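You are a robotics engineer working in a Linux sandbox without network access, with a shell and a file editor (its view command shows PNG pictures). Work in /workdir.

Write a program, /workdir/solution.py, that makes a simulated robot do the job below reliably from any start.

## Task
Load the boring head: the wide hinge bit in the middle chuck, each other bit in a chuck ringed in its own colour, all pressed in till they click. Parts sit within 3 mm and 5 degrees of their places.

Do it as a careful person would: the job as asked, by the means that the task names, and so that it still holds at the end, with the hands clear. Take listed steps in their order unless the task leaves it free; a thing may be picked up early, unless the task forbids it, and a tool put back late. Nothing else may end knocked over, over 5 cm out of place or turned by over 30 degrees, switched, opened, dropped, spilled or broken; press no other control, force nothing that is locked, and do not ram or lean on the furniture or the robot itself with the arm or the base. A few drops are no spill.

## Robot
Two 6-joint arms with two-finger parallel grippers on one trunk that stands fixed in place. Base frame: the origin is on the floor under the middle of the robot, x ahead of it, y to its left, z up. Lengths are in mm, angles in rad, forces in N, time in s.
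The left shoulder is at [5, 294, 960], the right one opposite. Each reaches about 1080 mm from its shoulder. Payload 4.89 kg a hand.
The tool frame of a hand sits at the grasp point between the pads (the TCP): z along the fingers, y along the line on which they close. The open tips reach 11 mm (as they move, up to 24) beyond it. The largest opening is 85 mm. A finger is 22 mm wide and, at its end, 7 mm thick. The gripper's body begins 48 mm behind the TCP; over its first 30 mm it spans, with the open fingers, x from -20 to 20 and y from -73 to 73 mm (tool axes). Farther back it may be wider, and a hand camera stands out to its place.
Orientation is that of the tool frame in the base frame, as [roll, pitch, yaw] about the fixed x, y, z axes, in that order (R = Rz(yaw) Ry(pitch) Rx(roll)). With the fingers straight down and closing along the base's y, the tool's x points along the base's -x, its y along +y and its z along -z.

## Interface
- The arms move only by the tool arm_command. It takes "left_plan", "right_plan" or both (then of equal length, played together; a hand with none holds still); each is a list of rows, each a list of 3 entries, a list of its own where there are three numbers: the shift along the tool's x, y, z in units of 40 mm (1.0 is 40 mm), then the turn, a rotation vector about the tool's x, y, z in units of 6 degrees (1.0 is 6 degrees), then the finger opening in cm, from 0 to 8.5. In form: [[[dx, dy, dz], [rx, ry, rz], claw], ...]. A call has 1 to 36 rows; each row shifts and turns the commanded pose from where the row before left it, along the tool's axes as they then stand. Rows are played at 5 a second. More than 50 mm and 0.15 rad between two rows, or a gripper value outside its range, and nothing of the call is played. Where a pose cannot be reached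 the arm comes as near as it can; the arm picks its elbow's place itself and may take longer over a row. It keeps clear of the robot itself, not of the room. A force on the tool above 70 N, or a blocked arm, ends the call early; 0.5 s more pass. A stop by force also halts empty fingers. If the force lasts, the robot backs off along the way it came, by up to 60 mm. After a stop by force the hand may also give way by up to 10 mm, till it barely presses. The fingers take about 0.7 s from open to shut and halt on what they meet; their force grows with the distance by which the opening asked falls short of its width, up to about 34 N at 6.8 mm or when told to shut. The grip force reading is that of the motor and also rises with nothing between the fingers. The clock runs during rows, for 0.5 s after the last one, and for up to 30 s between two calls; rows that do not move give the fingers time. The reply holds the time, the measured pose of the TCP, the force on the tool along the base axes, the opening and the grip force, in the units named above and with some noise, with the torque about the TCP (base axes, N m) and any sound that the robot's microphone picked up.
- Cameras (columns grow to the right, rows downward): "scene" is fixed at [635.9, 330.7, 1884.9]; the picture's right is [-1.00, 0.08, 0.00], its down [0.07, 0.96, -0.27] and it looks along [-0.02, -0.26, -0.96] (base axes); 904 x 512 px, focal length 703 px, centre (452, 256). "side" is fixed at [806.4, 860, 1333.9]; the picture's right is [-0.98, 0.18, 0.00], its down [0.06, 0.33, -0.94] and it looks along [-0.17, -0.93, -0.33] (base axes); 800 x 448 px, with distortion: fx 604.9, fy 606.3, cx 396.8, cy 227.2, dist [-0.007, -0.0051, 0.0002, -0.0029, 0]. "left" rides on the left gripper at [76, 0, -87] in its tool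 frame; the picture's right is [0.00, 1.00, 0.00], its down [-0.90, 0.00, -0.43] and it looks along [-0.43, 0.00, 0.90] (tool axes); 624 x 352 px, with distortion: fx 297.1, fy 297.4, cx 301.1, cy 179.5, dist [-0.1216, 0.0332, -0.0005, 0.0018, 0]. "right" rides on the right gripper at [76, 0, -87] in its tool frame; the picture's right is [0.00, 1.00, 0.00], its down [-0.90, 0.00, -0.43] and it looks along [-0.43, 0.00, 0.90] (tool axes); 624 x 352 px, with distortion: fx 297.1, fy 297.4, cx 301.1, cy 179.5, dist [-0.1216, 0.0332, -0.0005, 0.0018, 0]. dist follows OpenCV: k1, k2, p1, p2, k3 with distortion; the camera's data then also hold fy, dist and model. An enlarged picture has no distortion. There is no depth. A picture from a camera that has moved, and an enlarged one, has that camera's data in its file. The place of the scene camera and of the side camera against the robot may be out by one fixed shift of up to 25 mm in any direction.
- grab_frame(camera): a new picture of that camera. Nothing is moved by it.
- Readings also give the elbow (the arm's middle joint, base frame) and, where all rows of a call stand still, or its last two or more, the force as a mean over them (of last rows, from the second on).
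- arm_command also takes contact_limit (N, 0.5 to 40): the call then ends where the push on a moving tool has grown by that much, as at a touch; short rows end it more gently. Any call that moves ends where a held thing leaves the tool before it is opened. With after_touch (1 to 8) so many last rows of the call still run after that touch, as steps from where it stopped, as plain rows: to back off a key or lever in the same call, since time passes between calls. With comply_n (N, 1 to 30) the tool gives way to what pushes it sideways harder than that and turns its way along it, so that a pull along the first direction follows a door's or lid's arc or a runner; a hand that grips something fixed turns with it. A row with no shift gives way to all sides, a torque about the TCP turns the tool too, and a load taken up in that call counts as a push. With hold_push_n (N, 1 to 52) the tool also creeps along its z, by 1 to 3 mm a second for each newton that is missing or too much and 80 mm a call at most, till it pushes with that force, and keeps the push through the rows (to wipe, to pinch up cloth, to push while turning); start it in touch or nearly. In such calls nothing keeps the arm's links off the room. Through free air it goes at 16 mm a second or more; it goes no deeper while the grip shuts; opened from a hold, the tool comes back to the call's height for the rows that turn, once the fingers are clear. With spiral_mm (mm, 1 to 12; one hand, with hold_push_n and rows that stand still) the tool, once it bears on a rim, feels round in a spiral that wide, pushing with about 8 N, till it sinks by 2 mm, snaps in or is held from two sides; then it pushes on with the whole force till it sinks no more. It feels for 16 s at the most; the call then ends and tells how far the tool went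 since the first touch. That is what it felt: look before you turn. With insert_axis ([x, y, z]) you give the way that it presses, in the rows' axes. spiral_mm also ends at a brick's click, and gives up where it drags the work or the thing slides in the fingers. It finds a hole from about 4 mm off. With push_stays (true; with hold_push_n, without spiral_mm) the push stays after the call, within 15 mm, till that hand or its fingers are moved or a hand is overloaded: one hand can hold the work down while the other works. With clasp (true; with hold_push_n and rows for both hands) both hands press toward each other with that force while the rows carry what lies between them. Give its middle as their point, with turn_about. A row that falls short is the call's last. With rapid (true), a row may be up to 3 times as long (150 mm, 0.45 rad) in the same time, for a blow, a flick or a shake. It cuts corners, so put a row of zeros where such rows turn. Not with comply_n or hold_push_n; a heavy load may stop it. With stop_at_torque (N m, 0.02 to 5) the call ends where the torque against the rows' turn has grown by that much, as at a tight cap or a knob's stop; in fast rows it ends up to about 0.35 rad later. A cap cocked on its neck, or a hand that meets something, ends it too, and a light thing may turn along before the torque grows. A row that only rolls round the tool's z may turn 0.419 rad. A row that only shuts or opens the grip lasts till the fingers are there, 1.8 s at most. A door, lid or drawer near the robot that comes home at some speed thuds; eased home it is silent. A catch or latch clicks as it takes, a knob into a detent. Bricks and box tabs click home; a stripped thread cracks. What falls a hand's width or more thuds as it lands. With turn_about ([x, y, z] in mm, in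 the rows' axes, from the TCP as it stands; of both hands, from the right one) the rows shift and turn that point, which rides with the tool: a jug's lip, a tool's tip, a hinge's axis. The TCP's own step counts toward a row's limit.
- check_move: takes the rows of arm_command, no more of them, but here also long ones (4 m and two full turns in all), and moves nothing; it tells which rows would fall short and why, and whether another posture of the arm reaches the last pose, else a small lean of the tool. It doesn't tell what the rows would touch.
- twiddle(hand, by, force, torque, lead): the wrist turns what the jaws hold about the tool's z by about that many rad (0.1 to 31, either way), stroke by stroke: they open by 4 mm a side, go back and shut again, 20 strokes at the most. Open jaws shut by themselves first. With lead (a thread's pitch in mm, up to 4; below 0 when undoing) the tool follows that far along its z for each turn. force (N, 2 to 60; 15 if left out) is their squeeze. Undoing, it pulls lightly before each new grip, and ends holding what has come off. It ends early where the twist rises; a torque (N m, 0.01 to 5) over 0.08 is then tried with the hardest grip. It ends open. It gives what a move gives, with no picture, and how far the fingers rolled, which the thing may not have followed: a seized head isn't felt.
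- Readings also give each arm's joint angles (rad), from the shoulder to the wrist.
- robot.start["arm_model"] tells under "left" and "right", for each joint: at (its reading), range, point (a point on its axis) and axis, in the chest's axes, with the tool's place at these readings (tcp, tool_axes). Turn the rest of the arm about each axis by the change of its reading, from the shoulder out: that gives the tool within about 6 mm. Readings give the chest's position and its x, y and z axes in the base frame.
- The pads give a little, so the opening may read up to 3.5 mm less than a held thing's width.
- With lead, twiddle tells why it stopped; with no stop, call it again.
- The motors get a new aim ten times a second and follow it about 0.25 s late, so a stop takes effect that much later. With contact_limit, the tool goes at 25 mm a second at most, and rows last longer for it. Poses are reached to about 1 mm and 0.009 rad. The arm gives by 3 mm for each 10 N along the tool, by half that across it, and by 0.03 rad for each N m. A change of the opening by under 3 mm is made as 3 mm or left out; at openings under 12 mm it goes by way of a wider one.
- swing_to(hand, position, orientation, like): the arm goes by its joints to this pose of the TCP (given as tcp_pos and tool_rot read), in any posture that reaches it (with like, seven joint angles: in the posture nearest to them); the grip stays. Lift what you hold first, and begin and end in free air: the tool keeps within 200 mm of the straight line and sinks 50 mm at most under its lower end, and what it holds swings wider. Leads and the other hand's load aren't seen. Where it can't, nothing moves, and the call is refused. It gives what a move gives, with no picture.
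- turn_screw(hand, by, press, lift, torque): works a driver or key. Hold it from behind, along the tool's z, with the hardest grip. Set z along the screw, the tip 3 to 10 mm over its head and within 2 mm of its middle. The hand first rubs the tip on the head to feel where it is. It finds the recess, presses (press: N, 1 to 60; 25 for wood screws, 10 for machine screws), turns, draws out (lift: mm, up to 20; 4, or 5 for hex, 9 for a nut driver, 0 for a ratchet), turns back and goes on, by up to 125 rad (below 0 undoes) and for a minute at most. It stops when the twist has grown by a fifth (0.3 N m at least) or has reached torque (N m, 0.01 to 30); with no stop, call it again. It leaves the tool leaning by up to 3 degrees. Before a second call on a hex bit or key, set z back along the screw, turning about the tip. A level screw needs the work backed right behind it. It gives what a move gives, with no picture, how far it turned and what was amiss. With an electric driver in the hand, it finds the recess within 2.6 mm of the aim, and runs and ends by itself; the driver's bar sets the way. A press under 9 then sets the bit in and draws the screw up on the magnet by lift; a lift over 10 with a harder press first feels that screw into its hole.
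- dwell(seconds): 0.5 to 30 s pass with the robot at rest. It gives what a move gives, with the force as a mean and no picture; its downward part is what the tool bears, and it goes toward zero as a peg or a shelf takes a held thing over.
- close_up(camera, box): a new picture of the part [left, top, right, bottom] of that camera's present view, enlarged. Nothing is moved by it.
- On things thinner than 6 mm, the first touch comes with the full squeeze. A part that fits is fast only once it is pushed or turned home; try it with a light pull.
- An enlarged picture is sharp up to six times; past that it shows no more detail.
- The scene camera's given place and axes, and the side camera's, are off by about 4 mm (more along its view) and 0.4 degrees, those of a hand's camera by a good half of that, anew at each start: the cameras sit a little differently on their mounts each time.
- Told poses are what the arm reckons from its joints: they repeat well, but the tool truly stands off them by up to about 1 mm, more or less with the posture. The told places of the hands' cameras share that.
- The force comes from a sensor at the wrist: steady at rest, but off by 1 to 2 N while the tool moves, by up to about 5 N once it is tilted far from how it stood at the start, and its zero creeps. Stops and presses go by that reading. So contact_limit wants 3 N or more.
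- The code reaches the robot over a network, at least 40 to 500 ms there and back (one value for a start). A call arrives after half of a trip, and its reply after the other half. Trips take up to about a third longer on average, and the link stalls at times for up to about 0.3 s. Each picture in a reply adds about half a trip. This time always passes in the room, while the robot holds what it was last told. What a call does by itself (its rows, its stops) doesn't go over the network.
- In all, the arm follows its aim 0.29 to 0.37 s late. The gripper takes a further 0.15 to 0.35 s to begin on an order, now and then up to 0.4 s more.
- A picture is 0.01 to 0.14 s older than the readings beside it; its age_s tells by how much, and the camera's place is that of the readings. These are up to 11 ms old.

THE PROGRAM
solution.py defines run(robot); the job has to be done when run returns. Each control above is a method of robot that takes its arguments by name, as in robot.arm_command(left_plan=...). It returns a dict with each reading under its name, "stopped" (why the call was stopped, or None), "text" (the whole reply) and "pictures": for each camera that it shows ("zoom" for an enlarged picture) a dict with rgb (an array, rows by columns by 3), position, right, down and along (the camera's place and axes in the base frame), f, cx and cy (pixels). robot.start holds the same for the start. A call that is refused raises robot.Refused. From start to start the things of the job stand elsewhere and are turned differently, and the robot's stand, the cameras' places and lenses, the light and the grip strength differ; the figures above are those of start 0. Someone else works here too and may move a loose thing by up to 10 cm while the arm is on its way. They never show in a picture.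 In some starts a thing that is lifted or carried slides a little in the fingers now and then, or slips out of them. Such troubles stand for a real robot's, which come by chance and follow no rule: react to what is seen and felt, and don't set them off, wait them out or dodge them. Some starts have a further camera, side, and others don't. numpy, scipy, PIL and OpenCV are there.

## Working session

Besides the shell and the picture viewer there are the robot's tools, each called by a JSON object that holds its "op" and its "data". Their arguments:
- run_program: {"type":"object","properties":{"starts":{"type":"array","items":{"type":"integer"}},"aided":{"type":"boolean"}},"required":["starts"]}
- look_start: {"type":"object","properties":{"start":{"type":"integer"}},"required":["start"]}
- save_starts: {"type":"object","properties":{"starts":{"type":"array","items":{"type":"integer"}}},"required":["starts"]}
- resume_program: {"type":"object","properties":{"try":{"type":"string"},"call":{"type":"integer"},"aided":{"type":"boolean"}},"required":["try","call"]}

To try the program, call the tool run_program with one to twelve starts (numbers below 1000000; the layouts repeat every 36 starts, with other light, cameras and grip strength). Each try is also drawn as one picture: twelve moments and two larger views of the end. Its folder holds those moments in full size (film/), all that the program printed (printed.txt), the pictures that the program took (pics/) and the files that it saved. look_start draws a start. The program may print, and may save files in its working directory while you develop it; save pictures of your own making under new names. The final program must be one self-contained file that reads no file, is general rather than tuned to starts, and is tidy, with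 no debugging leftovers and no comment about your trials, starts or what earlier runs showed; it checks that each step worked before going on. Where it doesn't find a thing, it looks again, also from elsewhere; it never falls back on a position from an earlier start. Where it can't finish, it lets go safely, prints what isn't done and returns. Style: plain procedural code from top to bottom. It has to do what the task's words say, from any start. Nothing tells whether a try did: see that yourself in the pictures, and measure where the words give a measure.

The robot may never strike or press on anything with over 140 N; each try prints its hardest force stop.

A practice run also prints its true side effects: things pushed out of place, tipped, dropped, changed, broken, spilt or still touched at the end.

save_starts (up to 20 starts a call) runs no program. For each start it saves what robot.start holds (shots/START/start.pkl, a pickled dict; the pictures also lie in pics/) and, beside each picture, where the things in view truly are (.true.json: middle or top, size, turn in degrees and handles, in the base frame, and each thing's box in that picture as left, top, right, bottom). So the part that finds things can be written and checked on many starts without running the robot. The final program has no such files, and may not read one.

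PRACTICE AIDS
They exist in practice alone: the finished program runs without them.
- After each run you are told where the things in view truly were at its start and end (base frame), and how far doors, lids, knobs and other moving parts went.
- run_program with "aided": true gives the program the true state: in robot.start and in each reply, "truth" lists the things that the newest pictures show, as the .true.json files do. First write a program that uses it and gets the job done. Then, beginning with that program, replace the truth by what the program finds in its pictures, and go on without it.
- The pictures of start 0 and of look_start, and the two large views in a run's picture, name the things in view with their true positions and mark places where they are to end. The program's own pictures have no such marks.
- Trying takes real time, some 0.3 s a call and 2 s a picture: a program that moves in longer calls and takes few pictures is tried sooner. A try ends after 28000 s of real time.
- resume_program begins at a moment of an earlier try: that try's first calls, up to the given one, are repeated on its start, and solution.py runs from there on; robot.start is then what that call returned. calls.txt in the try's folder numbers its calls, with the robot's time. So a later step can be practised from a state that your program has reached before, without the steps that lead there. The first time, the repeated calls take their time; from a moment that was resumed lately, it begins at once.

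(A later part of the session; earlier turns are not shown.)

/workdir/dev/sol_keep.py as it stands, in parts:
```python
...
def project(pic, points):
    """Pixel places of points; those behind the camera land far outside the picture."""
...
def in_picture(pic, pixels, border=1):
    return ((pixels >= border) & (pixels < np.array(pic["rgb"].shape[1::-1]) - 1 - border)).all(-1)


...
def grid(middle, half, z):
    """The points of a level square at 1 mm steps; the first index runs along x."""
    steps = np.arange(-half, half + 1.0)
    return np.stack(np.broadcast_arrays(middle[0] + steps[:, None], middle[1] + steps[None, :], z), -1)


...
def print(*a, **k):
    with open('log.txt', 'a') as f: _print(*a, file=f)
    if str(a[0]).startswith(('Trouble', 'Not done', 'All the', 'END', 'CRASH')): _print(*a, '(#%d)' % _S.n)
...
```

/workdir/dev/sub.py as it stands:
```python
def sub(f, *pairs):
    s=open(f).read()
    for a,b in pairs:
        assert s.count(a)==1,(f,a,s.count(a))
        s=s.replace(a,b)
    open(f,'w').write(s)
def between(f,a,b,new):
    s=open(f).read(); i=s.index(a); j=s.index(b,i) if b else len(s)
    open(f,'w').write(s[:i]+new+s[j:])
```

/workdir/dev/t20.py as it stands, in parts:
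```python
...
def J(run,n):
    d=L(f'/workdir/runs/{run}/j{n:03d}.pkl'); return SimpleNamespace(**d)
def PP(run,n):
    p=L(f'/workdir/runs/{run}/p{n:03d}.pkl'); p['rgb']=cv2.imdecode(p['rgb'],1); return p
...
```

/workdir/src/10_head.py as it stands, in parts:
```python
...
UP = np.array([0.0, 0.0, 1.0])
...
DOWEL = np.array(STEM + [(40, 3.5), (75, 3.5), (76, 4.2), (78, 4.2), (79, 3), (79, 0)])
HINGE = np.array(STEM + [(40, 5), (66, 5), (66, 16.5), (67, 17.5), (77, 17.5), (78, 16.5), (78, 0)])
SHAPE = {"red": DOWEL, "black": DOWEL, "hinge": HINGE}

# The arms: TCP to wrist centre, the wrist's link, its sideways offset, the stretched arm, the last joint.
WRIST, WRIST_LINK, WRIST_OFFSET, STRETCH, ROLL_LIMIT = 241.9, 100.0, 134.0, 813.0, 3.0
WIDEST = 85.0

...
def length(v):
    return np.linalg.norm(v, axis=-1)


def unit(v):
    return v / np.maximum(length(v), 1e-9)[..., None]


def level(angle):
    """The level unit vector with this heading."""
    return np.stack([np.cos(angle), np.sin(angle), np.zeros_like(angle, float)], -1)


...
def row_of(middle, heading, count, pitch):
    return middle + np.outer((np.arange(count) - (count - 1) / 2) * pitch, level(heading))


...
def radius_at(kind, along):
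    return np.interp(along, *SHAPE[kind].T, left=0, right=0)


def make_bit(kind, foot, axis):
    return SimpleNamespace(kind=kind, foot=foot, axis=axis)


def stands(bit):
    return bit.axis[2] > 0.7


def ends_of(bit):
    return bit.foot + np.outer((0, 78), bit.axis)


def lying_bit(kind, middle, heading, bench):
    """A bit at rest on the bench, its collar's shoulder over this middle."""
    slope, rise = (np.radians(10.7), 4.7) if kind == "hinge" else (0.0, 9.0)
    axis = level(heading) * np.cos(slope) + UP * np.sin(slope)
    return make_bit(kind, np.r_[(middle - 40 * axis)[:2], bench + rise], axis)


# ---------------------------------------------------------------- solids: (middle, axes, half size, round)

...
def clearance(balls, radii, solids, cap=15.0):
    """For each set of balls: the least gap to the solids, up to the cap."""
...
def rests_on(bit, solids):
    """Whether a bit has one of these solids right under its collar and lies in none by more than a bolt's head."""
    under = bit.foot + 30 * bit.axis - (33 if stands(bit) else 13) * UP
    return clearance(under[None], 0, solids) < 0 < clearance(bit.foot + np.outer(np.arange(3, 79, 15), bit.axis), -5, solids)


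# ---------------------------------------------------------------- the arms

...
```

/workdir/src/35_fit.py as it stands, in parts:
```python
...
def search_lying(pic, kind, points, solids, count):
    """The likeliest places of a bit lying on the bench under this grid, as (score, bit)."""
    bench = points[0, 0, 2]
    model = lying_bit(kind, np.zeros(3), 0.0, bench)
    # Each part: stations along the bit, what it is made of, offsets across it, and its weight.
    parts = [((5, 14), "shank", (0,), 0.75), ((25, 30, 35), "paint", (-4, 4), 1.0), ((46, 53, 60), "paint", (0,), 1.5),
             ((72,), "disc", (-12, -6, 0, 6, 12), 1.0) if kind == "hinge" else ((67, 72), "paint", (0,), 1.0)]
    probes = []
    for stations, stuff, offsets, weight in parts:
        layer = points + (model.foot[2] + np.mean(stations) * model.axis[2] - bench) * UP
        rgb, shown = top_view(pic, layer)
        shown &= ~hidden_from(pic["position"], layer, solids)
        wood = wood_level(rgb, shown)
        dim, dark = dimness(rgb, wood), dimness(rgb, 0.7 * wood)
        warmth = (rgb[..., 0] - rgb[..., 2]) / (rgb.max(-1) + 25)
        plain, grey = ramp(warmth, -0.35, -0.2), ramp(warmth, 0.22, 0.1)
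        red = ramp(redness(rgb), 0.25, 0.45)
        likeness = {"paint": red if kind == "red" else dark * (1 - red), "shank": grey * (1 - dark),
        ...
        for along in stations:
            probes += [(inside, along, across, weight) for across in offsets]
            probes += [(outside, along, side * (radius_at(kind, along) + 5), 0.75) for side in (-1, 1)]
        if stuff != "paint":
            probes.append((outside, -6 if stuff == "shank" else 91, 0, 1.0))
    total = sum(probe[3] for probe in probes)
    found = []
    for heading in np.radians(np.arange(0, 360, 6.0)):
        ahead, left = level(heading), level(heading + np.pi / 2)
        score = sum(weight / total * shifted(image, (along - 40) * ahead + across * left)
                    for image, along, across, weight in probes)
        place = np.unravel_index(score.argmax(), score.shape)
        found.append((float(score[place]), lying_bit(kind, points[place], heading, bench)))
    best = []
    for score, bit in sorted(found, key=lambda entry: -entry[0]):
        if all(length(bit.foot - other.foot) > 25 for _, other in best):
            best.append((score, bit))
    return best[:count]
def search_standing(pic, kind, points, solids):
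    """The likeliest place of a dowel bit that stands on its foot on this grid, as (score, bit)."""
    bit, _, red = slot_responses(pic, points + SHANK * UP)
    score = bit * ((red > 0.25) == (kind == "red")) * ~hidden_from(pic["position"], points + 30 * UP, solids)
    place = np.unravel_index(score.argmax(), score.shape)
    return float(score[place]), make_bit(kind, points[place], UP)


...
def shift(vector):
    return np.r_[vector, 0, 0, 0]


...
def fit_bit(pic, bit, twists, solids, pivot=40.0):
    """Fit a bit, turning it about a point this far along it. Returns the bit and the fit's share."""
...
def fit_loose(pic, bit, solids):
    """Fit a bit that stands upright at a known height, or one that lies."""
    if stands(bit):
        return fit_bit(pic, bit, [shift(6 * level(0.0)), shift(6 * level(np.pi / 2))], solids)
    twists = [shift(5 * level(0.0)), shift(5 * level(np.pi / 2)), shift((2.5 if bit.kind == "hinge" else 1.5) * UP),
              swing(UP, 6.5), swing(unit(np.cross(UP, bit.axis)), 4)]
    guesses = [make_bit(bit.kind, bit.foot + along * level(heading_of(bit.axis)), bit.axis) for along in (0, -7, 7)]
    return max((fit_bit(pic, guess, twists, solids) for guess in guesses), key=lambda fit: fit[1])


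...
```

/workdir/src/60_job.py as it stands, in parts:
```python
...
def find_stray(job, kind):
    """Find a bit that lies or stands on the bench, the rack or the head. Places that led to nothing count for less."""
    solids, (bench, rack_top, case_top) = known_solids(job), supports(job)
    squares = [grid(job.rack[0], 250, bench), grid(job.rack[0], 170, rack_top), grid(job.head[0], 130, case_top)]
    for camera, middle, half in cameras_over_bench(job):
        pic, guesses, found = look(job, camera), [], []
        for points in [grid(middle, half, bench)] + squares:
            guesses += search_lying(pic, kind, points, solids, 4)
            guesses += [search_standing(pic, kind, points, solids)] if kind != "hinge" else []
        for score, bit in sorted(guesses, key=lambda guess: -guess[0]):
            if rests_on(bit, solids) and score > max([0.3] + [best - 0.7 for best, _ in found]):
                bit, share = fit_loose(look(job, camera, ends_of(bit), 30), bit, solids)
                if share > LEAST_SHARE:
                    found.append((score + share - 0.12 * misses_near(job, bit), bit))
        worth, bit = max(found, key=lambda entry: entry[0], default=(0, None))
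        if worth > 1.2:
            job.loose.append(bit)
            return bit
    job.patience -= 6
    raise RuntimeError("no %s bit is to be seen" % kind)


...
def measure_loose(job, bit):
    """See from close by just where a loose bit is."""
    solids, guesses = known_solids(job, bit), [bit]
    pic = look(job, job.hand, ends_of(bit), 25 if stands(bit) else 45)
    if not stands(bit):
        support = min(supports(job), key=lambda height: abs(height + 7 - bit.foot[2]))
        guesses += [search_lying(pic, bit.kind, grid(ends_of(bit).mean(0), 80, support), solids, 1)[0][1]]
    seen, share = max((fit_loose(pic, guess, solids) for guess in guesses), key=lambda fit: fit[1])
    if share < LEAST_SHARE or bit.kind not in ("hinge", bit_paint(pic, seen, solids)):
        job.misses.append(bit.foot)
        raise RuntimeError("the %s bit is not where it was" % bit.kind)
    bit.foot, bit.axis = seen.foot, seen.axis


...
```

{"op": "run_program", "data": {"starts": [400,401,402,403,404,405,406,407,408,409,410,411], "aided": true}}

```text
start 400: the program ran to its end; ended at 171 s after 76 calls; force stops 0; side effects: none; picture: runs/032_start400/film.png
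truly, at the start (base frame, mm): red dowel bit middle [708.0, 213.0, 949.0], turned -42.0 degrees; black dowel bit middle [615.0, 111.0, 949.0], turned -42.0 degrees; red dowel bit middle [677.0, 179.0, 949.0], turned -42.0 degrees; hinge bit middle [813.0, 251.0, 912.0], turned 164.0 degrees; red dowel bit middle [584.0, 77.0, 949.0], turned -42.0 degrees; black dowel bit middle [738.0, 247.0, 949.0], turned -42.0 degrees; red dowel bit middle [646.0, 145.0, 949.0], turned -42.0 degrees; bit block middle [677.0, 179.0, 915.0], turned -132.0 degrees
truly, at the end (base frame, mm): red dowel bit middle [841.0, 96.0, 909.0], turned -34.0 degrees; black dowel bit middle [616.0, 113.0, 949.0], turned -11.0 degrees; red dowel bit middle [681.0, 168.0, 969.0], turned -15.0 degrees; hinge bit middle [813.0, 251.0, 912.0], turned 164.0 degrees; red dowel bit middle [697.0, 132.0, 909.0], turned 112.0 degrees; black dowel bit middle [739.0, 248.0, 949.0], turned -17.0 degrees; red dowel bit middle [646.0, 146.0, 949.0], turned -31.0 degrees
END snapshot 43 [('red d', [697.0, 132.0, 909.0], 90)] (#45)
END snapshot 74 [('red d', [841.0, 96.0, 909.0], 90), ('red d', [681.0, 168.0, 969.0], 0), ('red d', [697.0, 132.0, 909.0], 90)] (#76)

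start 401: the program ran to its end; ended at 184 s after 76 calls; force stops 0; side effects: head bit was dropped, not set down; head bit was dropped, not set down; head bit was dropped, not set down; picture: runs/032_start401/film.png
truly, at the start (base frame, mm): red dowel bit middle [762.0, 142.0, 949.0], turned -44.0 degrees; black dowel bit middle [666.0, 42.0, 949.0], turned -44.0 degrees; red dowel bit middle [730.0, 109.0, 949.0], turned -44.0 degrees; hinge bit middle [902.0, 248.0, 912.0], turned 124.0 degrees; red dowel bit middle [634.0, 9.0, 949.0], turned -44.0 degrees; black dowel bit middle [794.0, 175.0, 949.0], turned -44.0 degrees; red dowel bit middle [698.0, 76.0, 949.0], turned -44.0 degrees
truly, at the end (base frame, mm): red dowel bit middle [762.0, 142.0, 949.0], turned -12.0 degrees; black dowel bit middle [802.0, 129.0, 909.0], turned 138.0 degrees; red dowel bit middle [730.0, 108.0, 949.0], turned -2.0 degrees; hinge bit middle [902.0, 248.0, 912.0], turned 124.0 degrees; red dowel bit middle [736.0, 66.0, 909.0], turned -42.0 degrees; black dowel bit middle [766.0, 72.0, 909.0], turned -51.0 degrees; red dowel bit middle [697.0, 76.0, 949.0], turned -33.0 degrees
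END snapshot 43 [('black', [802.0, 129.0, 909.0], 90), ('red d', [740.0, 65.0, 909.0], 90)] (#45)
END snapshot 74 [('black', [802.0, 129.0, 909.0], 90), ('red d', [736.0, 66.0, 909.0], 90), ('black', [766.0, 72.0, 909.0], 90)] (#76)

start 402: the program ran to its end; ended at 179 s after 76 calls; force stops 0; side effects: none; picture: runs/032_start402/film.png
truly, at the start (base frame, mm): red dowel bit middle [783.0, 111.0, 949.0], turned -55.0 degrees; black dowel bit middle [670.0, 32.0, 949.0], turned -55.0 degrees; red dowel bit middle [746.0, 84.0, 949.0], turned -55.0 degrees; hinge bit middle [855.0, 224.0, 912.0], turned 160.0 degrees; red dowel bit middle [633.0, 5.0, 949.0], turned -55.0 degrees; black dowel bit middle [821.0, 137.0, 949.0], turned -55.0 degrees; red dowel bit middle [708.0, 58.0, 949.0], turned -55.0 degrees
truly, at the end (base frame, mm): red dowel bit middle [782.0, 112.0, 949.0], turned -22.0 degrees; black dowel bit middle [669.0, 32.0, 949.0], turned -21.0 degrees; red dowel bit middle [688.0, -9.0, 909.0], turned -47.0 degrees; hinge bit middle [855.0, 224.0, 912.0], turned 160.0 degrees; red dowel bit middle [740.0, 10.0, 909.0], turned 125.0 degrees; black dowel bit middle [729.0, -51.0, 1022.0], turned -80.0 degrees; red dowel bit middle [707.0, 58.0, 949.0], turned -21.0 degrees
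END snapshot 43 [('red d', [738.0, 12.0, 909.0], 90)] (#45)
END snapshot 74 [('red d', [688.0, -9.0, 909.0], 90), ('red d', [740.0, 10.0, 909.0], 90), ('black', [729.0, -51.0, 1022.0], 16)] (#76)

start 403: the program ran to its end; ended at 173 s after 76 calls; force stops 0; side effects: head bit was dropped, not set down; head bit was dropped, not set down; picture: runs/032_start403/film.png
truly, at the start (base frame, mm): red dowel bit middle [813.0, 218.0, 949.0], turned -43.0 degrees; black dowel bit middle [718.0, 118.0, 949.0], turned -43.0 degrees; red dowel bit middle [781.0, 185.0, 949.0], turned -43.0 degrees; hinge bit middle [862.0, 366.0, 912.0], turned 143.0 degrees; red dowel bit middle [686.0, 85.0, 949.0], turned -43.0 degrees; black dowel bit middle [844.0, 252.0, 949.0], turned -43.0 degrees; red dowel bit middle [749.0, 151.0, 949.0], turned -43.0 degrees
truly, at the end (base frame, mm): red dowel bit middle [814.0, 218.0, 949.0], turned -55.0 degrees; black dowel bit middle [720.0, 119.0, 949.0], turned -33.0 degrees; red dowel bit middle [761.0, 39.0, 1021.0], turned -35.0 degrees; hinge bit middle [862.0, 366.0, 912.0], turned 143.0 degrees; red dowel bit middle [808.0, 147.0, 909.0], turned -38.0 degrees; black dowel bit middle [697.0, 176.0, 921.0], turned 55.0 degrees; red dowel bit middle [751.0, 152.0, 949.0], turned -31.0 degrees
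END snapshot 43 [('red d', [808.0, 147.0, 909.0], 90)] (#45)
END snapshot 74 [('red d', [761.0, 39.0, 1021.0], 4), ('red d', [808.0, 147.0, 909.0], 90), ('black', [697.0, 176.0, 921.0], 116)] (#76)

start 404: the program ran to its end; ended at 175 s after 76 calls; force stops 0; side effects: head bit was dropped, not set down; head bit was dropped, not set down; head bit was dropped, not set down; picture: runs/032_start404/film.png
truly, at the start (base frame, mm): red dowel bit middle [682.0, 118.0, 949.0], turned -48.0 degrees; black dowel bit middle [579.0, 26.0, 949.0], turned -48.0 degrees; red dowel bit middle [648.0, 87.0, 949.0], turned -48.0 degrees; hinge bit middle [744.0, 227.0, 912.0], turned 124.0 degrees; red dowel bit middle [545.0, -5.0, 949.0], turned -48.0 degrees; black dowel bit middle [716.0, 149.0, 949.0], turned -48.0 degrees; red dowel bit middle [613.0, 57.0, 949.0], turned -48.0 degrees; bit block middle [648.0, 87.0, 915.0], turned -138.0 degrees; bench dog middle [720.0, -265.0, 898.0], turned -45.0 degrees; yellow parts tray middle [778.0, -113.0, 917.0], turned 45.0 degrees
truly, at the end (base frame, mm): red dowel bit middle [682.0, 118.0, 949.0], turned 13.0 degrees; black dowel bit middle [578.0, 26.0, 949.0], turned 10.0 degrees; red dowel bit middle [651.0, 63.0, 969.0], turned -55.0 degrees; hinge bit middle [744.0, 227.0, 912.0], turned 124.0 degrees; red dowel bit middle [703.0, 52.0, 909.0], turned 152.0 degrees; black dowel bit middle [652.0, 35.0, 924.0], turned -140.0 degrees; red dowel bit middle [681.0, 41.0, 913.0], turned -62.0 degrees
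END snapshot 43 [('red d', [703.0, 52.0, 909.0], 90), ('red d', [681.0, 41.0, 913.0], 78)] (#45)
END snapshot 74 [('red d', [651.0, 63.0, 969.0], 0), ('red d', [703.0, 52.0, 909.0], 90), ('black', [652.0, 35.0, 924.0], 60), ('red d', [681.0, 41.0, 913.0], 78)] (#76)

start 405: the program ran to its end; ended at 191 s after 76 calls; force stops 0; side effects: none; picture: runs/032_start405/film.png
truly, at the start (base frame, mm): red dowel bit middle [771.0, 114.0, 949.0], turned -41.0 degrees; black dowel bit middle [681.0, 10.0, 949.0], turned -41.0 degrees; red dowel bit middle [741.0, 80.0, 949.0], turned -41.0 degrees; hinge bit middle [863.0, 208.0, 912.0], turned 147.0 degrees; red dowel bit middle [651.0, -25.0, 949.0], turned -41.0 degrees; black dowel bit middle [801.0, 149.0, 949.0], turned -41.0 degrees; red dowel bit middle [711.0, 45.0, 949.0], turned -41.0 degrees; bit block middle [741.0, 80.0, 915.0], turned -131.0 degrees
truly, at the end (base frame, mm): red dowel bit middle [691.0, -26.0, 936.0], turned -23.0 degrees; black dowel bit middle [833.0, 126.0, 909.0], turned 143.0 degrees; red dowel bit middle [741.0, 82.0, 949.0], turned -72.0 degrees; hinge bit middle [867.0, 210.0, 912.0], turned 64.0 degrees; red dowel bit middle [651.0, -24.0, 949.0], turned -50.0 degrees; black dowel bit middle [800.0, 152.0, 949.0], turned -31.0 degrees; red dowel bit middle [710.0, 47.0, 949.0], turned -50.0 degrees
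END snapshot 43 [('black', [833.0, 126.0, 909.0], 90)] (#45)
END snapshot 74 [('red d', [691.0, -26.0, 936.0], 31), ('black', [833.0, 126.0, 909.0], 90)] (#76)

start 406: the program ran to its end; ended at 177 s after 76 calls; force stops 0; side effects: none; picture: runs/032_start406/film.png
truly, at the start (base frame, mm): red dowel bit middle [667.0, 104.0, 949.0], turned -44.0 degrees; black dowel bit middle [572.0, 5.0, 949.0], turned -44.0 degrees; red dowel bit middle [635.0, 71.0, 949.0], turned -44.0 degrees; hinge bit middle [787.0, 219.0, 912.0], turned -165.0 degrees; red dowel bit middle [540.0, -28.0, 949.0], turned -44.0 degrees; black dowel bit middle [699.0, 137.0, 949.0], turned -44.0 degrees; red dowel bit middle [603.0, 38.0, 949.0], turned -44.0 degrees; bit block middle [635.0, 71.0, 915.0], turned -134.0 degrees
truly, at the end (base frame, mm): red dowel bit middle [623.0, 56.0, 939.0], turned -129.0 degrees; black dowel bit middle [572.0, 7.0, 949.0], turned -11.0 degrees; red dowel bit middle [636.0, 74.0, 949.0], turned -27.0 degrees; hinge bit middle [787.0, 219.0, 912.0], turned -165.0 degrees; red dowel bit middle [645.0, 89.0, 939.0], turned -114.0 degrees; black dowel bit middle [692.0, 82.0, 927.0], turned -72.0 degrees; red dowel bit middle [642.0, -1.0, 909.0], turned 98.0 degrees
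END snapshot 43 [('red d', [650.0, 93.0, 939.0], 90), ('red d', [642.0, -1.0, 909.0], 90)] (#45)
END snapshot 74 [('red d', [623.0, 56.0, 939.0], 90), ('red d', [645.0, 89.0, 939.0], 90), ('black', [692.0, 82.0, 927.0], 54), ('red d', [642.0, -1.0, 909.0], 90)] (#76)

start 407: the program ran to its end; ended at 187 s after 76 calls; force stops 0; side effects: head bit was dropped, not set down; head bit was dropped, not set down; picture: runs/032_start407/film.png
truly, at the start (base frame, mm): red dowel bit middle [652.0, 109.0, 949.0], turned -46.0 degrees; black dowel bit middle [552.0, 14.0, 949.0], turned -46.0 degrees; red dowel bit middle [619.0, 77.0, 949.0], turned -46.0 degrees; hinge bit middle [719.0, 223.0, 912.0], turned 135.0 degrees; red dowel bit middle [519.0, -18.0, 949.0], turned -46.0 degrees; black dowel bit middle [685.0, 141.0, 949.0], turned -46.0 degrees; red dowel bit middle [585.0, 46.0, 949.0], turned -46.0 degrees; bit block middle [619.0, 77.0, 915.0], turned -136.0 degrees
truly, at the end (base frame, mm): red dowel bit middle [610.0, 0.0, 909.0], turned -15.0 degrees; black dowel bit middle [552.0, 13.0, 949.0], turned -7.0 degrees; red dowel bit middle [618.0, 77.0, 949.0], turned -6.0 degrees; hinge bit middle [719.0, 223.0, 912.0], turned 135.0 degrees; red dowel bit middle [518.0, -18.0, 949.0], turned -5.0 degrees; black dowel bit middle [610.0, -58.0, 909.0], turned -45.0 degrees; red dowel bit middle [636.0, 19.0, 921.0], turned -83.0 degrees
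END snapshot 43 [('red d', [629.0, 30.0, 924.0], 58)] (#45)
END snapshot 74 [('red d', [610.0, 0.0, 909.0], 90), ('black', [610.0, -58.0, 909.0], 90), ('red d', [636.0, 19.0, 921.0], 65)] (#76)

start 408: the program ran to its end; ended at 180 s after 76 calls; force stops 0; side effects: head bit on the floor; picture: runs/032_start408/film.png
truly, at the start (base frame, mm): red dowel bit middle [702.0, 158.0, 949.0], turned -44.0 degrees; black dowel bit middle [606.0, 59.0, 949.0], turned -44.0 degrees; red dowel bit middle [670.0, 125.0, 949.0], turned -44.0 degrees; hinge bit middle [764.0, 120.0, 912.0], turned 31.0 degrees; red dowel bit middle [574.0, 26.0, 949.0], turned -44.0 degrees; black dowel bit middle [734.0, 191.0, 949.0], turned -44.0 degrees; red dowel bit middle [638.0, 92.0, 949.0], turned -44.0 degrees; bit block middle [670.0, 125.0, 915.0], turned -134.0 degrees; bench dog middle [755.0, -230.0, 898.0], turned -45.0 degrees
truly, at the end (base frame, mm): red dowel bit middle [705.0, 158.0, 949.0], turned 29.0 degrees; black dowel bit middle [704.0, 62.0, 909.0], turned -26.0 degrees; red dowel bit middle [673.0, 126.0, 949.0], turned 11.0 degrees; hinge bit middle [764.0, 120.0, 912.0], turned 32.0 degrees; red dowel bit middle [-41.0, 855.0, 9.0], turned 141.0 degrees; black dowel bit middle [681.0, -6.0, 994.0], turned -60.0 degrees; red dowel bit middle [641.0, 93.0, 949.0], turned -8.0 degrees
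END snapshot 43 [('black', [704.0, 62.0, 909.0], 90), ('red d', [-41.0, 855.0, 9.0], 90)] (#45)
END snapshot 74 [('black', [704.0, 62.0, 909.0], 90), ('red d', [-41.0, 855.0, 9.0], 90), ('black', [681.0, -6.0, 994.0], 0)] (#76)

start 409: the program ran to its end; ended at 176 s after 76 calls; force stops 0; side effects: head bit was dropped, not set down; head bit was dropped, not set down; head bit was dropped, not set down; picture: runs/032_start409/film.png
truly, at the start (base frame, mm): red dowel bit middle [786.0, 18.0, 949.0], turned -46.0 degrees; black dowel bit middle [687.0, -78.0, 949.0], turned -46.0 degrees; red dowel bit middle [753.0, -14.0, 949.0], turned -46.0 degrees; hinge bit middle [811.0, -30.0, 912.0], turned 162.0 degrees; red dowel bit middle [654.0, -110.0, 949.0], turned -46.0 degrees; black dowel bit middle [819.0, 50.0, 949.0], turned -46.0 degrees; red dowel bit middle [720.0, -46.0, 949.0], turned -46.0 degrees
truly, at the end (base frame, mm): red dowel bit middle [786.0, 18.0, 949.0], turned -59.0 degrees; black dowel bit middle [686.0, -78.0, 949.0], turned -57.0 degrees; red dowel bit middle [753.0, -13.0, 949.0], turned -65.0 degrees; hinge bit middle [813.0, -28.0, 912.0], turned 160.0 degrees; red dowel bit middle [653.0, -110.0, 949.0], turned -62.0 degrees; black dowel bit middle [767.0, -47.0, 909.0], turned -39.0 degrees; red dowel bit middle [849.0, -23.0, 909.0], turned -39.0 degrees
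END snapshot 43 [('red d', [840.0, -23.0, 909.0], 90)] (#45)
END snapshot 74 [('black', [767.0, -47.0, 909.0], 90), ('red d', [849.0, -23.0, 909.0], 90)] (#76)

start 410: the program ran to its end; ended at 170 s after 76 calls; force stops 0; side effects: head bit on the floor; picture: runs/032_start410/film.png
truly, at the start (base frame, mm): red dowel bit middle [743.0, 89.0, 949.0], turned -45.0 degrees; black dowel bit middle [646.0, -8.0, 949.0], turned -45.0 degrees; red dowel bit middle [711.0, 57.0, 949.0], turned -45.0 degrees; hinge bit middle [825.0, 215.0, 912.0], turned 41.0 degrees; red dowel bit middle [613.0, -41.0, 949.0], turned -45.0 degrees; black dowel bit middle [776.0, 122.0, 949.0], turned -45.0 degrees; red dowel bit middle [678.0, 24.0, 949.0], turned -45.0 degrees; bit block middle [711.0, 57.0, 915.0], turned -135.0 degrees
truly, at the end (base frame, mm): red dowel bit middle [702.0, -18.0, 909.0], turned -49.0 degrees; black dowel bit middle [646.0, -8.0, 949.0], turned -31.0 degrees; red dowel bit middle [783.0, 82.0, 909.0], turned 130.0 degrees; hinge bit middle [825.0, 215.0, 912.0], turned 41.0 degrees; red dowel bit middle [613.0, -40.0, 949.0], turned -12.0 degrees; black dowel bit middle [725.0, -157.0, 909.0], turned 146.0 degrees; red dowel bit middle [-787.0, -35.0, 9.0], turned -141.0 degrees
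END snapshot 43 [('red d', [-786.0, -34.0, 9.0], 90)] (#45)
END snapshot 74 [('red d', [702.0, -18.0, 909.0], 90), ('red d', [783.0, 82.0, 909.0], 90), ('black', [725.0, -157.0, 909.0], 90), ('red d', [-787.0, -35.0, 9.0], 90)] (#76)

start 411: the program ran to its end; ended at 171 s after 76 calls; force stops 0; side effects: head bit on the floor; picture: runs/032_start411/film.png
truly, at the start (base frame, mm): red dowel bit middle [750.0, 170.0, 949.0], turned -41.0 degrees; black dowel bit middle [659.0, 67.0, 949.0], turned -41.0 degrees; red dowel bit middle [720.0, 136.0, 949.0], turned -41.0 degrees; hinge bit middle [885.0, 275.0, 912.0], turned -127.0 degrees; red dowel bit middle [629.0, 32.0, 949.0], turned -41.0 degrees; black dowel bit middle [780.0, 205.0, 949.0], turned -41.0 degrees; red dowel bit middle [689.0, 101.0, 949.0], turned -41.0 degrees; bit block middle [720.0, 136.0, 915.0], turned -131.0 degrees
truly, at the end (base frame, mm): red dowel bit middle [-210.0, -303.0, 9.0], turned -125.0 degrees; black dowel bit middle [659.0, 67.0, 949.0], turned -75.0 degrees; red dowel bit middle [678.0, 12.0, 909.0], turned -55.0 degrees; hinge bit middle [885.0, 275.0, 912.0], turned -127.0 degrees; red dowel bit middle [628.0, 33.0, 949.0], turned -35.0 degrees; black dowel bit middle [694.0, 55.0, 909.0], turned 133.0 degrees; red dowel bit middle [689.0, 101.0, 949.0], turned -22.0 degrees
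END snapshot 43 [] (#45)
END snapshot 74 [('red d', [-216.0, -311.0, 9.0], 90), ('red d', [678.0, 12.0, 909.0], 90), ('black', [694.0, 55.0, 909.0], 90)] (#76)
```

```bash
cd /workdir && grep -n "stands(\|lying_bit(\|search_lying(\|rests_on(" src/*.py | cut -c1-170; cat dev/lib.py; sed -n 159,200p runs/031_start124/log.txt | cut -c1-200; grep -n "Trouble" -B3 runs/031_start125/log.txt runs/031_start120/log.txt | cut -c1-220
```

```text
src/10_head.py:94:def stands(bit):
src/10_head.py:102:def lying_bit(kind, middle, heading, bench):
src/10_head.py:148:def rests_on(bit, solids):
src/10_head.py:150:    under = bit.foot + 30 * bit.axis - (33 if stands(bit) else 13) * UP
src/20_plan.py:21:    lowest, depth, slants = (42, 10, range(30, 70, 10)) if stands(bit) else (46, 5, (55, 65, 75))
src/20_plan.py:79:    return SHANK + HOVER if stands(bit) else 25
src/35_fit.py:14:def search_lying(pic, kind, points, solids, count):
src/35_fit.py:17:    model = lying_bit(kind, np.zeros(3), 0.0, bench)
src/35_fit.py:47:        found.append((float(score[place]), lying_bit(kind, points[place], heading, bench)))
src/35_fit.py:96:                places.append(lying_bit(bit.kind, points[place], heading, bench))
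src/35_fit.py:218:    if stands(bit):
src/60_job.py:94:            guesses += search_lying(pic, kind, points, solids, 4)
src/60_job.py:97:            if rests_on(bit, solids) and score > max([0.3] + [best - 0.7 for best, _ in found]):
src/60_job.py:136:    pic = look(job, job.hand, ends_of(bit), 25 if stands(bit) else 45)
src/60_job.py:137:    if not stands(bit):
src/60_job.py:139:        guesses += [search_lying(pic, bit.kind, grid(ends_of(bit).mean(0), 80, support), solids, 1)[0][1]]
src/60_job.py:334:        if plan and (stands(bit) or plan.merit > -11):
import glob, pickle, json, time, sys
src=''.join(open(f).read() for f in sorted(glob.glob('/workdir/src/*.py')))
open('/workdir/dev/_all.py','w').write(src)
exec(compile(src,'/workdir/dev/_all.py','exec'))
np.set_printoptions(suppress=True,precision=2,linewidth=200)
L=lambda f:pickle.load(open(f,'rb'))
def truth(s):
    th={}
    for f in glob.glob(f'/workdir/shots/{s}/pics/*.true.json'):
        for t in json.load(open(f))['things']: th[(t['name'],tuple(t['centre']))]=t
    return list(th.values())
def pose_r(r,h): return np.array(r[h+'_tcp_pos'],float), Rotation.from_euler('xyz',r[h+'_tool_rot']).as_matrix()
def draw(pic,pts,col=(0,255,0),im=None,k=1):
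    if im is None: im=cv2.resize(pic['rgb'],None,fx=k,fy=k,interpolation=cv2.INTER_CUBIC)
    for u in project(pic,pts):
        if np.abs(u).max()<5000: cv2.circle(im,(np.round(((u+.5)*k-.5)*16).astype(int)).tolist(),10,col,-1,cv2.LINE_AA,4)
    return im
def sheet(ims,cols,name):
    h=max(i.shape[0] for i in ims);w=max(i.shape[1] for i in ims)
    W=np.zeros((h*((len(ims)+cols-1)//cols),w*cols,3),'u1')
    for k,i in enumerate(ims): W[k//cols*h:k//cols*h+i.shape[0],k%cols*w:k%cols*w+i.shape[1]]=i
    cv2.imwrite(name,W[...,::-1],[cv2.IMWRITE_JPEG_QUALITY,92])
def label(im,t): 
    im=np.ascontiguousarray(im); cv2.putText(im,t,(3,14),0,.5,(255,0,255),1,cv2.LINE_AA); return im
def P(run,n):
    p=L(glob.glob(f'/workdir/runs/{run:03d}_*/p{n:03d}.pkl')[0]); p['rgb']=cv2.imdecode(p['rgb'],1); return p
LOAD 1 call 139 real 420
   #140 t312 r rows 24 at [ 400.5 -449.3 1260. ] az90/t0 err [0.3 0.2 0.2] F [-0.1  0.1  0.1] w 22.3/0  
   lying [(0.87, array([850.5, 124. , 903.3])), (0.82, array([775.4,  44. , 903.3])), (0.74, array([786.5,  66.6, 903.3])), (0.73, array([520.4, -21.4, 903.3]))]
   lying [(0.86, array([851. , 124.2, 903.3])), (0.82, array([774.9,  45.3, 903.3])), (0.74, array([679.5,  87.1, 903.3])), (0.74, array([746.9,  33.8, 903.3]))]
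   lying [(0.85, array([850. , 121.2, 933.3])), (0.8, array([777.9,  42.3, 933.3])), (0.74, array([673.4,  85.1, 933.3])), (0.72, array([783.8,  68.3, 933.3]))]
   lying [(0.84, array([849.5, 118. , 958.3])), (0.77, array([773.4,  45. , 958.3])), (0.75, array([732.1,  75. , 958.3])), (0.74, array([675.9,  83.9, 958.3]))]
   fit #142 hinge share 0.72 foot [849.8 122.6 904.6] moved [-0.7 -1.4  1.3] turned 4.1 head -142 slope 9.1 
   fit #142 hinge share 0.72 foot [849.6 122.7 903.1] moved [-6.1 -6.  -0.3] turned 3.6 head -142 slope 11.0 
   fit #142 hinge share 0.72 foot [849.7 122.6 904.6] moved [4.4 3.3 1.3] turned 4.0 head -142 slope 9.5 
   lying [(0.86, array([775. ,  44.7, 907.6])), (0.75, array([750.7,  33.6, 907.6])), (0.72, array([720.6,  85.5, 907.6])), (0.72, array([ 687.6, -135.1,  907.6]))]
   lying [(0.86, array([773.2,  41.4, 907.6])), (0.75, array([747. ,  33.2, 907.6])), (0.72, array([730.6,  93.5, 907.6])), (0.72, array([ 688.1, -134.8,  907.6]))]
   lying [(0.9, array([777.5,  42.9, 937.6])), (0.74, array([750. ,  31.2, 937.6])), (0.74, array([792.1,  64.2, 937.6])), (0.73, array([846.6, 120.7, 937.6]))]
   lying [(0.89, array([780. ,  41.7, 962.6])), (0.74, array([752.5,  28.9, 962.6])), (0.73, array([847.1, 118.4, 962.6])), (0.72, array([735.1,  90.2, 962.6]))]
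   fit #144 black share 0.36 foot [ 761.4 -157.5  898.6] moved [-0.4 -0.4  0. ] turned 0.0 head 0 slope 90.0 
   fit #145 black share 0.41 foot [749.9  58.7 898.6] moved [-0.4  2.   0. ] turned 0.0 head 0 slope 90.0 
   #146 t333 l rows 21 at [ 663.6   76.7 1116.8] az-19/t15 err [ 0.  -0.3  0.6] F [-0.2 -0.5 -0.5] w 85.2/0  
   lying [(0.81, array([774.1,  37.2, 907.6])), (0.77, array([725. ,  80.5, 907.6])), (0.74, array([779.1,  61.8, 907.6])), (0.72, array([748.1,  34.2, 907.6]))]
   lying [(0.81, array([774.6,  37.2, 907.6])), (0.77, array([725.5,  80.4, 907.6])), (0.76, array([ 807.3, -137.8,  907.6])), (0.73, array([782.8,  61.9, 907.6]))]
   lying [(0.78, array([753.6,  44.2, 937.6])), (0.77, array([709.1,  88.7, 937.6])), (0.73, array([696.1, 113.1, 937.6])), (0.72, array([727.7,  40.2, 937.6]))]
   lying [(0.76, array([738.1,  48. , 962.6])), (0.75, array([760.8, -91. , 962.6])), (0.74, array([802. , -58.8, 962.6])), (0.74, array([691.6,  93.5, 962.6]))]
   fit #148 black share 0.10 foot [931.2 145.6 898.6] moved [ 0.4 -0.4  0. ] turned 0.0 head 0 slope 90.0 
   fit #149 black share 0.13 foot [ 821.5 -139.5  898.6] moved [-0.8 -2.5  0. ] turned 0.0 head 0 slope 90.0 
   fit #150 black share 0.35 foot [731.8  79.5 908.4] moved [ 6.3 -1.   0.8] turned 4.9 head -41 slope -1.5 
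   fit #150 black share 0.28 foot [724.6  86.2 907.6] moved [ 4.8  1.6 -0. ] turned 4.8 head -41 slope 0.6 
   fit #150 black share 0.34 foot [731.7  79.8 907.2] moved [ 0.6  3.4 -0.5] turned 4.3 head -40 slope 0.5 
   fit #151 black share 0.35 foot [730.8  79.4 909.2] moved [ 5.8 -1.1  1.6] turned 3.6 head -39 slope -2.0 
   fit #151 black share 0.30 foot [724.6  86.1 907.5] moved [ 5.3  1.5 -0.1] turned 4.5 head -40 slope 0.6 
   fit #151 black share 0.36 foot [732.   79.4 907.9] moved [1.4 3.  0.2] turned 4.4 head -40 slope -0.7 
   fit #152 black share 0.15 foot [ 809.5 -133.3  907. ] moved [ 2.2  4.5 -0.6] turned 2.2 head -26 slope 0.5 
   fit #152 black share 0.16 foot [ 802.9 -130.7  906. ] moved [ 2.   4.2 -1.7] turned 2.2 head -25 slope 1.7 
   fit #152 black share 0.14 foot [ 813.1 -144.2  908.4] moved [-0.6 -3.5  0.8] turned 3.7 head -21 slope -1.5 
   fit #153 black share 0.24 foot [696.5 109.1 938.2] moved [ 0.4 -4.1  0.5] turned 6.0 head -0 slope -0.3 
   fit #153 black share 0.18 foot [690.1 109.9 938.3] moved [ 1.  -4.   0.7] turned 5.1 head -1 slope -1.1 
   fit #153 black share 0.18 foot [705.8 113.6 936.6] moved [ 2.8  1.2 -1. ] turned 4.4 head -10 slope 1.8 
   #154 t344 l rows 10 at [ 752.   159.6 1115.8] az-10/t15 err [-0.2  0.5 -0.4] F [ 0.4 -1.3  0. ] w 85.2/0  
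   lying [(0.83, array([783.7,  48.1, 907.6])), (0.77, array([722. ,  75.4, 907.6])), (0.75, array([927.6, -29.3, 907.6])), (0.74, array([765. ,  27.9, 907.6]))]
   lying [(0.82, array([783.9,  47.6, 907.6])), (0.77, array([721.2,  74.9, 907.6])), (0.74, array([760.8,  34.3, 907.6])), (0.7, array([786.5, 103. , 907.6]))]
   lying [(0.81, array([771.4,  57.7, 937.6])), (0.76, array([710.3,  84.2, 937.6])), (0.75, array([749.2,  39.8, 937.6])), (0.7, array([764.4,  83.2, 937.6]))]
   lying [(0.79, array([762.9,  67.4, 962.6])), (0.74, array([843.6, -20.6, 962.6])), (0.74, array([778.1, -51.8, 962.6])), (0.73, array([896.1, -79. , 962.6]))]
   fit #156 black share 0.08 foot [991.8 270.6 898.6] moved [ 0.1 -0.8  0. ] turned 0.0 head 0 slope 90.0 
   fit #157 black share 0.37 foot [724.9  71.  908.2] moved [ 2.9 -4.4  0.5] turned 2.6 head -27 slope -0.3 
   fit #157 black share 0.22 foot [713.3  75.4 907.4] moved [-2.7 -3.6 -0.2] turned 4.0 head -26 slope 0.0 
runs/031_start125/log.txt-152-   #136 t285 r rows 8 at [723.   15.9 978.5] az25/t30 err [-0.1  0.3 -0.4] F [-0.8 -0.2 -0.4] w 21.6/0 contact_limit 
runs/031_start125/log.txt-153-   #137 t287 r rows 0 at [723.   15.8 978.7] az25/t30 err  F [-0.5 -0.2 -0.1] w 7.6/44  
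runs/031_start125/log.txt-154-   #138 t289 r rows 7 at [ 723.1   15.7 1031.4] az25/t30 err [ 0.1 -0.1 -0.3] F [-1.2 -0.8 -1. ] w 0.0/36  stopped in row 8 (right hand): the held thing left the tool
runs/031_start125/log.txt:155:Trouble: the bit is not in the fingers
--
runs/031_start125/log.txt-276-   fit #197 hinge share 0.76 foot [880.9 193.4 905.8] moved [-0.3  0.8  0.4] turned 3.7 head -104 slope 10.7 
runs/031_start125/log.txt-277-   fit #197 hinge share 0.76 foot [881.1 193.6 905.5] moved [-2.4 -5.7  0.1] turned 3.7 head -104 slope 10.6 
runs/031_start125/log.txt-278-   fit #197 hinge share 0.36 foot [879.  185.9 907.6] moved [-0.1 -0.1  2.1] turned 4.8 head -104 slope 8.4 
runs/031_start125/log.txt:279:Trouble: the hinge bit cannot be taken as planned
--
runs/031_start120/log.txt-203-   fit #170 hinge share 0.81 foot [872.8  73.7 905.4] moved [2.9 4.7 0.9] turned 1.1 head 65 slope 10.1 
runs/031_start120/log.txt-204-   fit #170 hinge share 0.14 foot [867.   60.5 904. ] moved [-0.  -2.1 -0.5] turned 0.9 head 66 slope 11.5 
runs/031_start120/log.txt-205-   fit #170 hinge share 0.80 foot [872.7  73.8 905.6] moved [-0.  -1.6  1.1] turned 1.1 head 65 slope 10.0 
runs/031_start120/log.txt:206:Trouble: the hinge bit cannot be taken as planned
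```

```bash
cd /workdir && cp -r src dev/src_v31 && python3 - <<'EOF'
import sys; sys.path.insert(0,'dev')
from sub import *
sub('src/10_head.py',
("    return bit.axis[2] > 0.7\n","    return bit.axis[2] > 0.99\n"),
("""SHAPE = {"red": DOWEL, "black": DOWEL, "hinge": HINGE}
""","""SHAPE = {"red": DOWEL, "black": DOWEL, "hinge": HINGE}

# A fallen bit may lean on the rack or the head, at about one of these angles (degrees, tip up).
LEANS = (-55, -40, -27, 27, 40, 55)
"""))
between('src/10_head.py','def lying_bit','# ---------------------------------------------------------------- solids','''def lying_bit(kind, middle, heading, support, lean=0):
    """A bit that lies on a support, flat or leaning by so many degrees, its collar's shoulder over this middle."""
    slope = np.radians(lean + (10.7 if kind == "hinge" else 0))
    axis = level(heading) * np.cos(slope) + UP * np.sin(slope)
    rise = np.max(SHAPE[kind] @ (-np.sin(slope), np.cos(slope)))
    return make_bit(kind, np.r_[(middle - 40 * axis)[:2], support + rise], axis)


''')
between('src/10_head.py','def rests_on','# ---------------------------------------------------------------- the arms','''def rests_on(bit, solids):
    """Whether these solids bear a bit, at its foot or on both sides of its collar's middle, and it lies in none by much."""
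    along = np.arange(1.5, 79, 3)
    points = bit.foot + np.outer(along, bit.axis)
    underside = points + np.outer(radius_at(bit.kind, along), unit(bit.axis[2] * bit.axis - UP))
    borne = clearance(underside[:, None], 0, solids) < 4.5
    return borne[along < 30].any() and (stands(bit) or borne[along > 30].any()) and clearance(points, -5, solids) > 0


''')
sub('src/35_fit.py',
("def search_lying(pic, kind, points, solids, count):","def search_lying(pic, kind, points, solids, count, lean=0):"),
("of a bit lying on the bench under this grid, as","of a bit that lies on this grid, flat or leaning, as"),
("""    bench = points[0, 0, 2]
    model = lying_bit(kind, np.zeros(3), 0.0, bench)
""","""    model = lying_bit(kind, np.zeros(3), 0.0, 0.0, lean)
"""),
("model.axis[2] - bench) * UP","model.axis[2]) * UP"),
("ahead, left = level(heading), level(heading + np.pi / 2)\n        score = sum(","ahead, left = level(heading) * model.axis[0], level(heading + np.pi / 2)\n        score = sum("),
("lying_bit(kind, points[place], heading, bench)))","lying_bit(kind, points[place], heading, points[place][2], lean)))"),
("or one that lies.\"\"\"","one that lies, or one that leans with its lower end set down.\"\"\""),
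("    twists = [shift(5 * level(0.0)), shift(5 * level(np.pi / 2)), shift((2.5","    pivot, play = (40 - 38 * np.sign(bit.axis[2]), 8) if abs(bit.axis[2]) > 0.27 else (40, 4)\n    twists = [shift(5 * level(0.0)), shift(5 * level(np.pi / 2)), shift((2.5"),
("bit.axis)), 4)]","bit.axis)), play)]"),
("fit_bit(pic, guess, twists, solids) for","fit_bit(pic, guess, twists, solids, pivot) for"))
sub('src/60_job.py',
("""            guesses += [search_standing(pic, kind, points, solids)] if kind != "hinge" else []
""","""            guesses += [search_standing(pic, kind, points, solids)] if kind != "hinge" else []
        for lean in LEANS:
            guesses += search_lying(pic, kind, grid((job.head[0] + job.rack[0]) / 2, 200, bench), solids, 2, lean)
"""),
("Find a bit that lies or stands on","Find a bit that lies, leans or stands on"),
("abs(height + 7 - bit.foot[2]))","abs(height + 7 - ends_of(bit)[:, 2].min()))"))
EOF
cat > dev/t36.py <<'EOF'
__name__='x'; exec(open('/workdir/dev/t20.py').read())
def one(a):
    run,n=a; job=J(run,n); job.loose=[]; out=[]
    pics=[PP(run,n+k) for k in range(3)]
    T=[t for t in pics[0]['truth'] if 'dowel' in t['name'] or 'hinge' in t['name']]
    slots=row_of(*job.rack,7,46)
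    job.loose=[make_bit(t['name'].split()[0],min(slots,key=lambda s:length(s[:2]-t['centre'][:2]))-20*UP,UP) for t in T if abs(t['centre'][2]-949)<1.5 and t['tilt']<5]
    def lk(job,cam,points=None,margin=0):
        if points is None: return pics[0]
        ok=[p for p in pics[:0:-1] if in_picture(p,project(p,points),25).all()]
        return ok[0] if ok else pics[0]
    globals()['look']=lk; globals()['cameras_over_bench']=lambda job:[('scene',job.head[0],380)]
    for kind in ('hinge','red','black'):
        W=[t for t in T if t['name'].startswith(kind) and not(abs(t['centre'][2]-949)<1.5 and t['tilt']<5) and 890<t['centre'][2]<1000]
        for k in range(len(W)+(kind!='hinge')):
            t0=time.time()
            try: b=find_stray(job,kind)
            except RuntimeError:
                if W: out.append('%s %s MISSED %s'%(run,kind,[(t['centre'],t['tilt']) for t in W]))
                break
            c=b.foot+39.4*b.axis; t=min(T,key=lambda t:length(c-t['centre']))
            out.append('%s %d %s found %s tilt %.0f | true %s %s err %s tilt %d %s %.0fs'%(run[-3:],n,kind,c.round(),np.degrees(np.arccos(b.axis[2])),t['name'][:5],t['centre'],(c-t['centre']).round(1),t['tilt'],'' if t in W else 'FALSE',time.time()-t0))
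            if t in W: W.remove(t)
    return out
from multiprocessing import Pool
sys.modules['__main__'].one=one; one.__module__='__main__'
with Pool(2) as p:
    for o in p.imap(one,[('032_start%d'%s,74) for s in map(int,sys.argv[1:])]): print('\n'.join(o),flush=True)
EOF
nproc; timeout 570 python3 dev/t36.py 403 404 405 406 407 400
```

```text
2
403 74 hinge found [861. 366. 914.] tilt 80 | true hinge [862.0, 366.0, 912.0] err [-0.7 -0.4  1.6] tilt 80  13s
403 74 red found [754. 153. 970.] tilt 0 | true red d [751.0, 152.0, 949.0] err [ 2.9  0.9 21.5] tilt 0 FALSE 12s
403 74 red found [808. 148. 910.] tilt 92 | true red d [808.0, 147.0, 909.0] err [-0.2  0.6  1. ] tilt 90  15s
403 74 black found [697. 176. 921.] tilt 115 | true black [697.0, 176.0, 921.0] err [ 0.1 -0.4  0.3] tilt 116  16s
403 74 black found [701. 174. 935.] tilt 144 | true black [697.0, 176.0, 921.0] err [ 4.4 -1.5 14.2] tilt 116 FALSE 19s
404 74 hinge found [745. 228. 912.] tilt 80 | true hinge [744.0, 227.0, 912.0] err [0.9 0.7 0.4] tilt 80  12s
404 74 red found [685. 113. 969.] tilt 0 | true red d [682.0, 118.0, 949.0] err [ 3.  -5.1 20. ] tilt 0 FALSE 11s
404 74 red found [704.  52. 909.] tilt 90 | true red d [703.0, 52.0, 909.0] err [ 1.   0.3 -0. ] tilt 90  12s
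404 74 red found [651.  62. 969.] tilt 0 | true red d [651.0, 63.0, 969.0] err [ 0.  -0.7  0. ] tilt 0  13s
404 74 red found [656.  58. 994.] tilt 0 | true red d [651.0, 63.0, 969.0] err [ 5.1 -5.4 25. ] tilt 0 FALSE 13s
404 74 black found [584.  23. 969.] tilt 0 | true black [578.0, 26.0, 949.0] err [ 6.3 -3.1 20. ] tilt 0 FALSE 12s
404 74 black found [592.  19. 994.] tilt 0 | true black [578.0, 26.0, 949.0] err [13.6 -6.7 45. ] tilt 0 FALSE 13s
405 74 hinge found [868. 211. 911.] tilt 80 | true hinge [867.0, 210.0, 912.0] err [ 0.7  0.7 -0.6] tilt 80  18s
405 74 red found [707.  42. 969.] tilt 0 | true red d [710.0, 47.0, 949.0] err [-2.6 -5.  20. ] tilt 0 FALSE 13s
405 74 red found [737.  77. 969.] tilt 0 | true red d [741.0, 82.0, 949.0] err [-3.9 -5.5 20. ] tilt 0 FALSE 10s
405 74 black found [795. 145. 969.] tilt 0 | true black [800.0, 152.0, 949.0] err [-5.4 -6.9 20. ] tilt 0 FALSE 10s
405 74 black found [834. 126. 909.] tilt 89 | true black [833.0, 126.0, 909.0] err [ 0.9  0.4 -0.3] tilt 90  10s
406 74 hinge found [788. 219. 912.] tilt 80 | true hinge [787.0, 219.0, 912.0] err [ 1.4 -0.1  0.1] tilt 80  16s
406 74 red found [624.  55. 939.] tilt 90 | true red d [623.0, 56.0, 939.0] err [ 0.6 -1.   0.2] tilt 90  12s
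406 74 red found [645.  88. 939.] tilt 88 | true red d [645.0, 89.0, 939.0] err [ 0.4 -1.2  0.1] tilt 90  10s
406 74 red found [642.  -2. 910.] tilt 88 | true red d [642.0, -1.0, 909.0] err [ 0.4 -0.9  0.6] tilt 90  11s
406 74 red found [641.   0. 918.] tilt 110 | true red d [642.0, -1.0, 909.0] err [-1.3  1.1  8.6] tilt 90 FALSE 17s
406 74 black found [570.  11. 970.] tilt 0 | true black [572.0, 7.0, 949.0] err [-2.4  4.1 21. ] tilt 0 FALSE 12s
406 74 black found [693.  81. 924.] tilt 60 | true black [692.0, 82.0, 927.0] err [ 0.7 -1.2 -3.3] tilt 54  14s
407 74 hinge found [721. 222. 913.] tilt 79 | true hinge [719.0, 223.0, 912.0] err [ 1.6 -0.7  0.6] tilt 80  15s
407 74 red found [525. -19. 969.] tilt 0 | true red d [518.0, -18.0, 949.0] err [ 6.8 -0.9 20.2] tilt 0 FALSE 11s
407 74 red found [623.  73. 969.] tilt 0 | true red d [618.0, 77.0, 949.0] err [ 5.  -3.6 20.2] tilt 0 FALSE 13s
407 74 red found [628.  68. 994.] tilt 0 | true red d [618.0, 77.0, 949.0] err [10.2 -8.8 45.2] tilt 0 FALSE 14s
407 74 black found [559.  11. 969.] tilt 0 | true black [552.0, 13.0, 949.0] err [ 6.5 -1.8 20.2] tilt 0 FALSE 12s
407 74 black found [565.   8. 994.] tilt 0 | true black [552.0, 13.0, 949.0] err [13.5 -5.  45.2] tilt 0 FALSE 13s
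400 74 hinge found [813. 252. 911.] tilt 80 | true hinge [813.0, 251.0, 912.0] err [ 0.4  0.7 -0.6] tilt 80  12s
400 74 red found [650. 145. 969.] tilt 0 | true red d [646.0, 146.0, 949.0] err [ 3.5 -1.5 20.2] tilt 0 FALSE 15s
400 74 red found [697. 133. 908.] tilt 89 | true red d [697.0, 132.0, 909.0] err [ 0.3  0.5 -0.8] tilt 90  12s
400 74 red found [681. 168. 969.] tilt 0 | true red d [681.0, 168.0, 969.0] err [-0.2 -0.   0.2] tilt 0  10s
400 74 red found [841.  97. 909.] tilt 91 | true red d [841.0, 96.0, 909.0] err [ 0.3  0.5 -0.5] tilt 90  10s
400 74 black found [740. 245. 969.] tilt 0 | true black [739.0, 248.0, 949.0] err [ 0.8 -3.4 20.2] tilt 0 FALSE 8s
```

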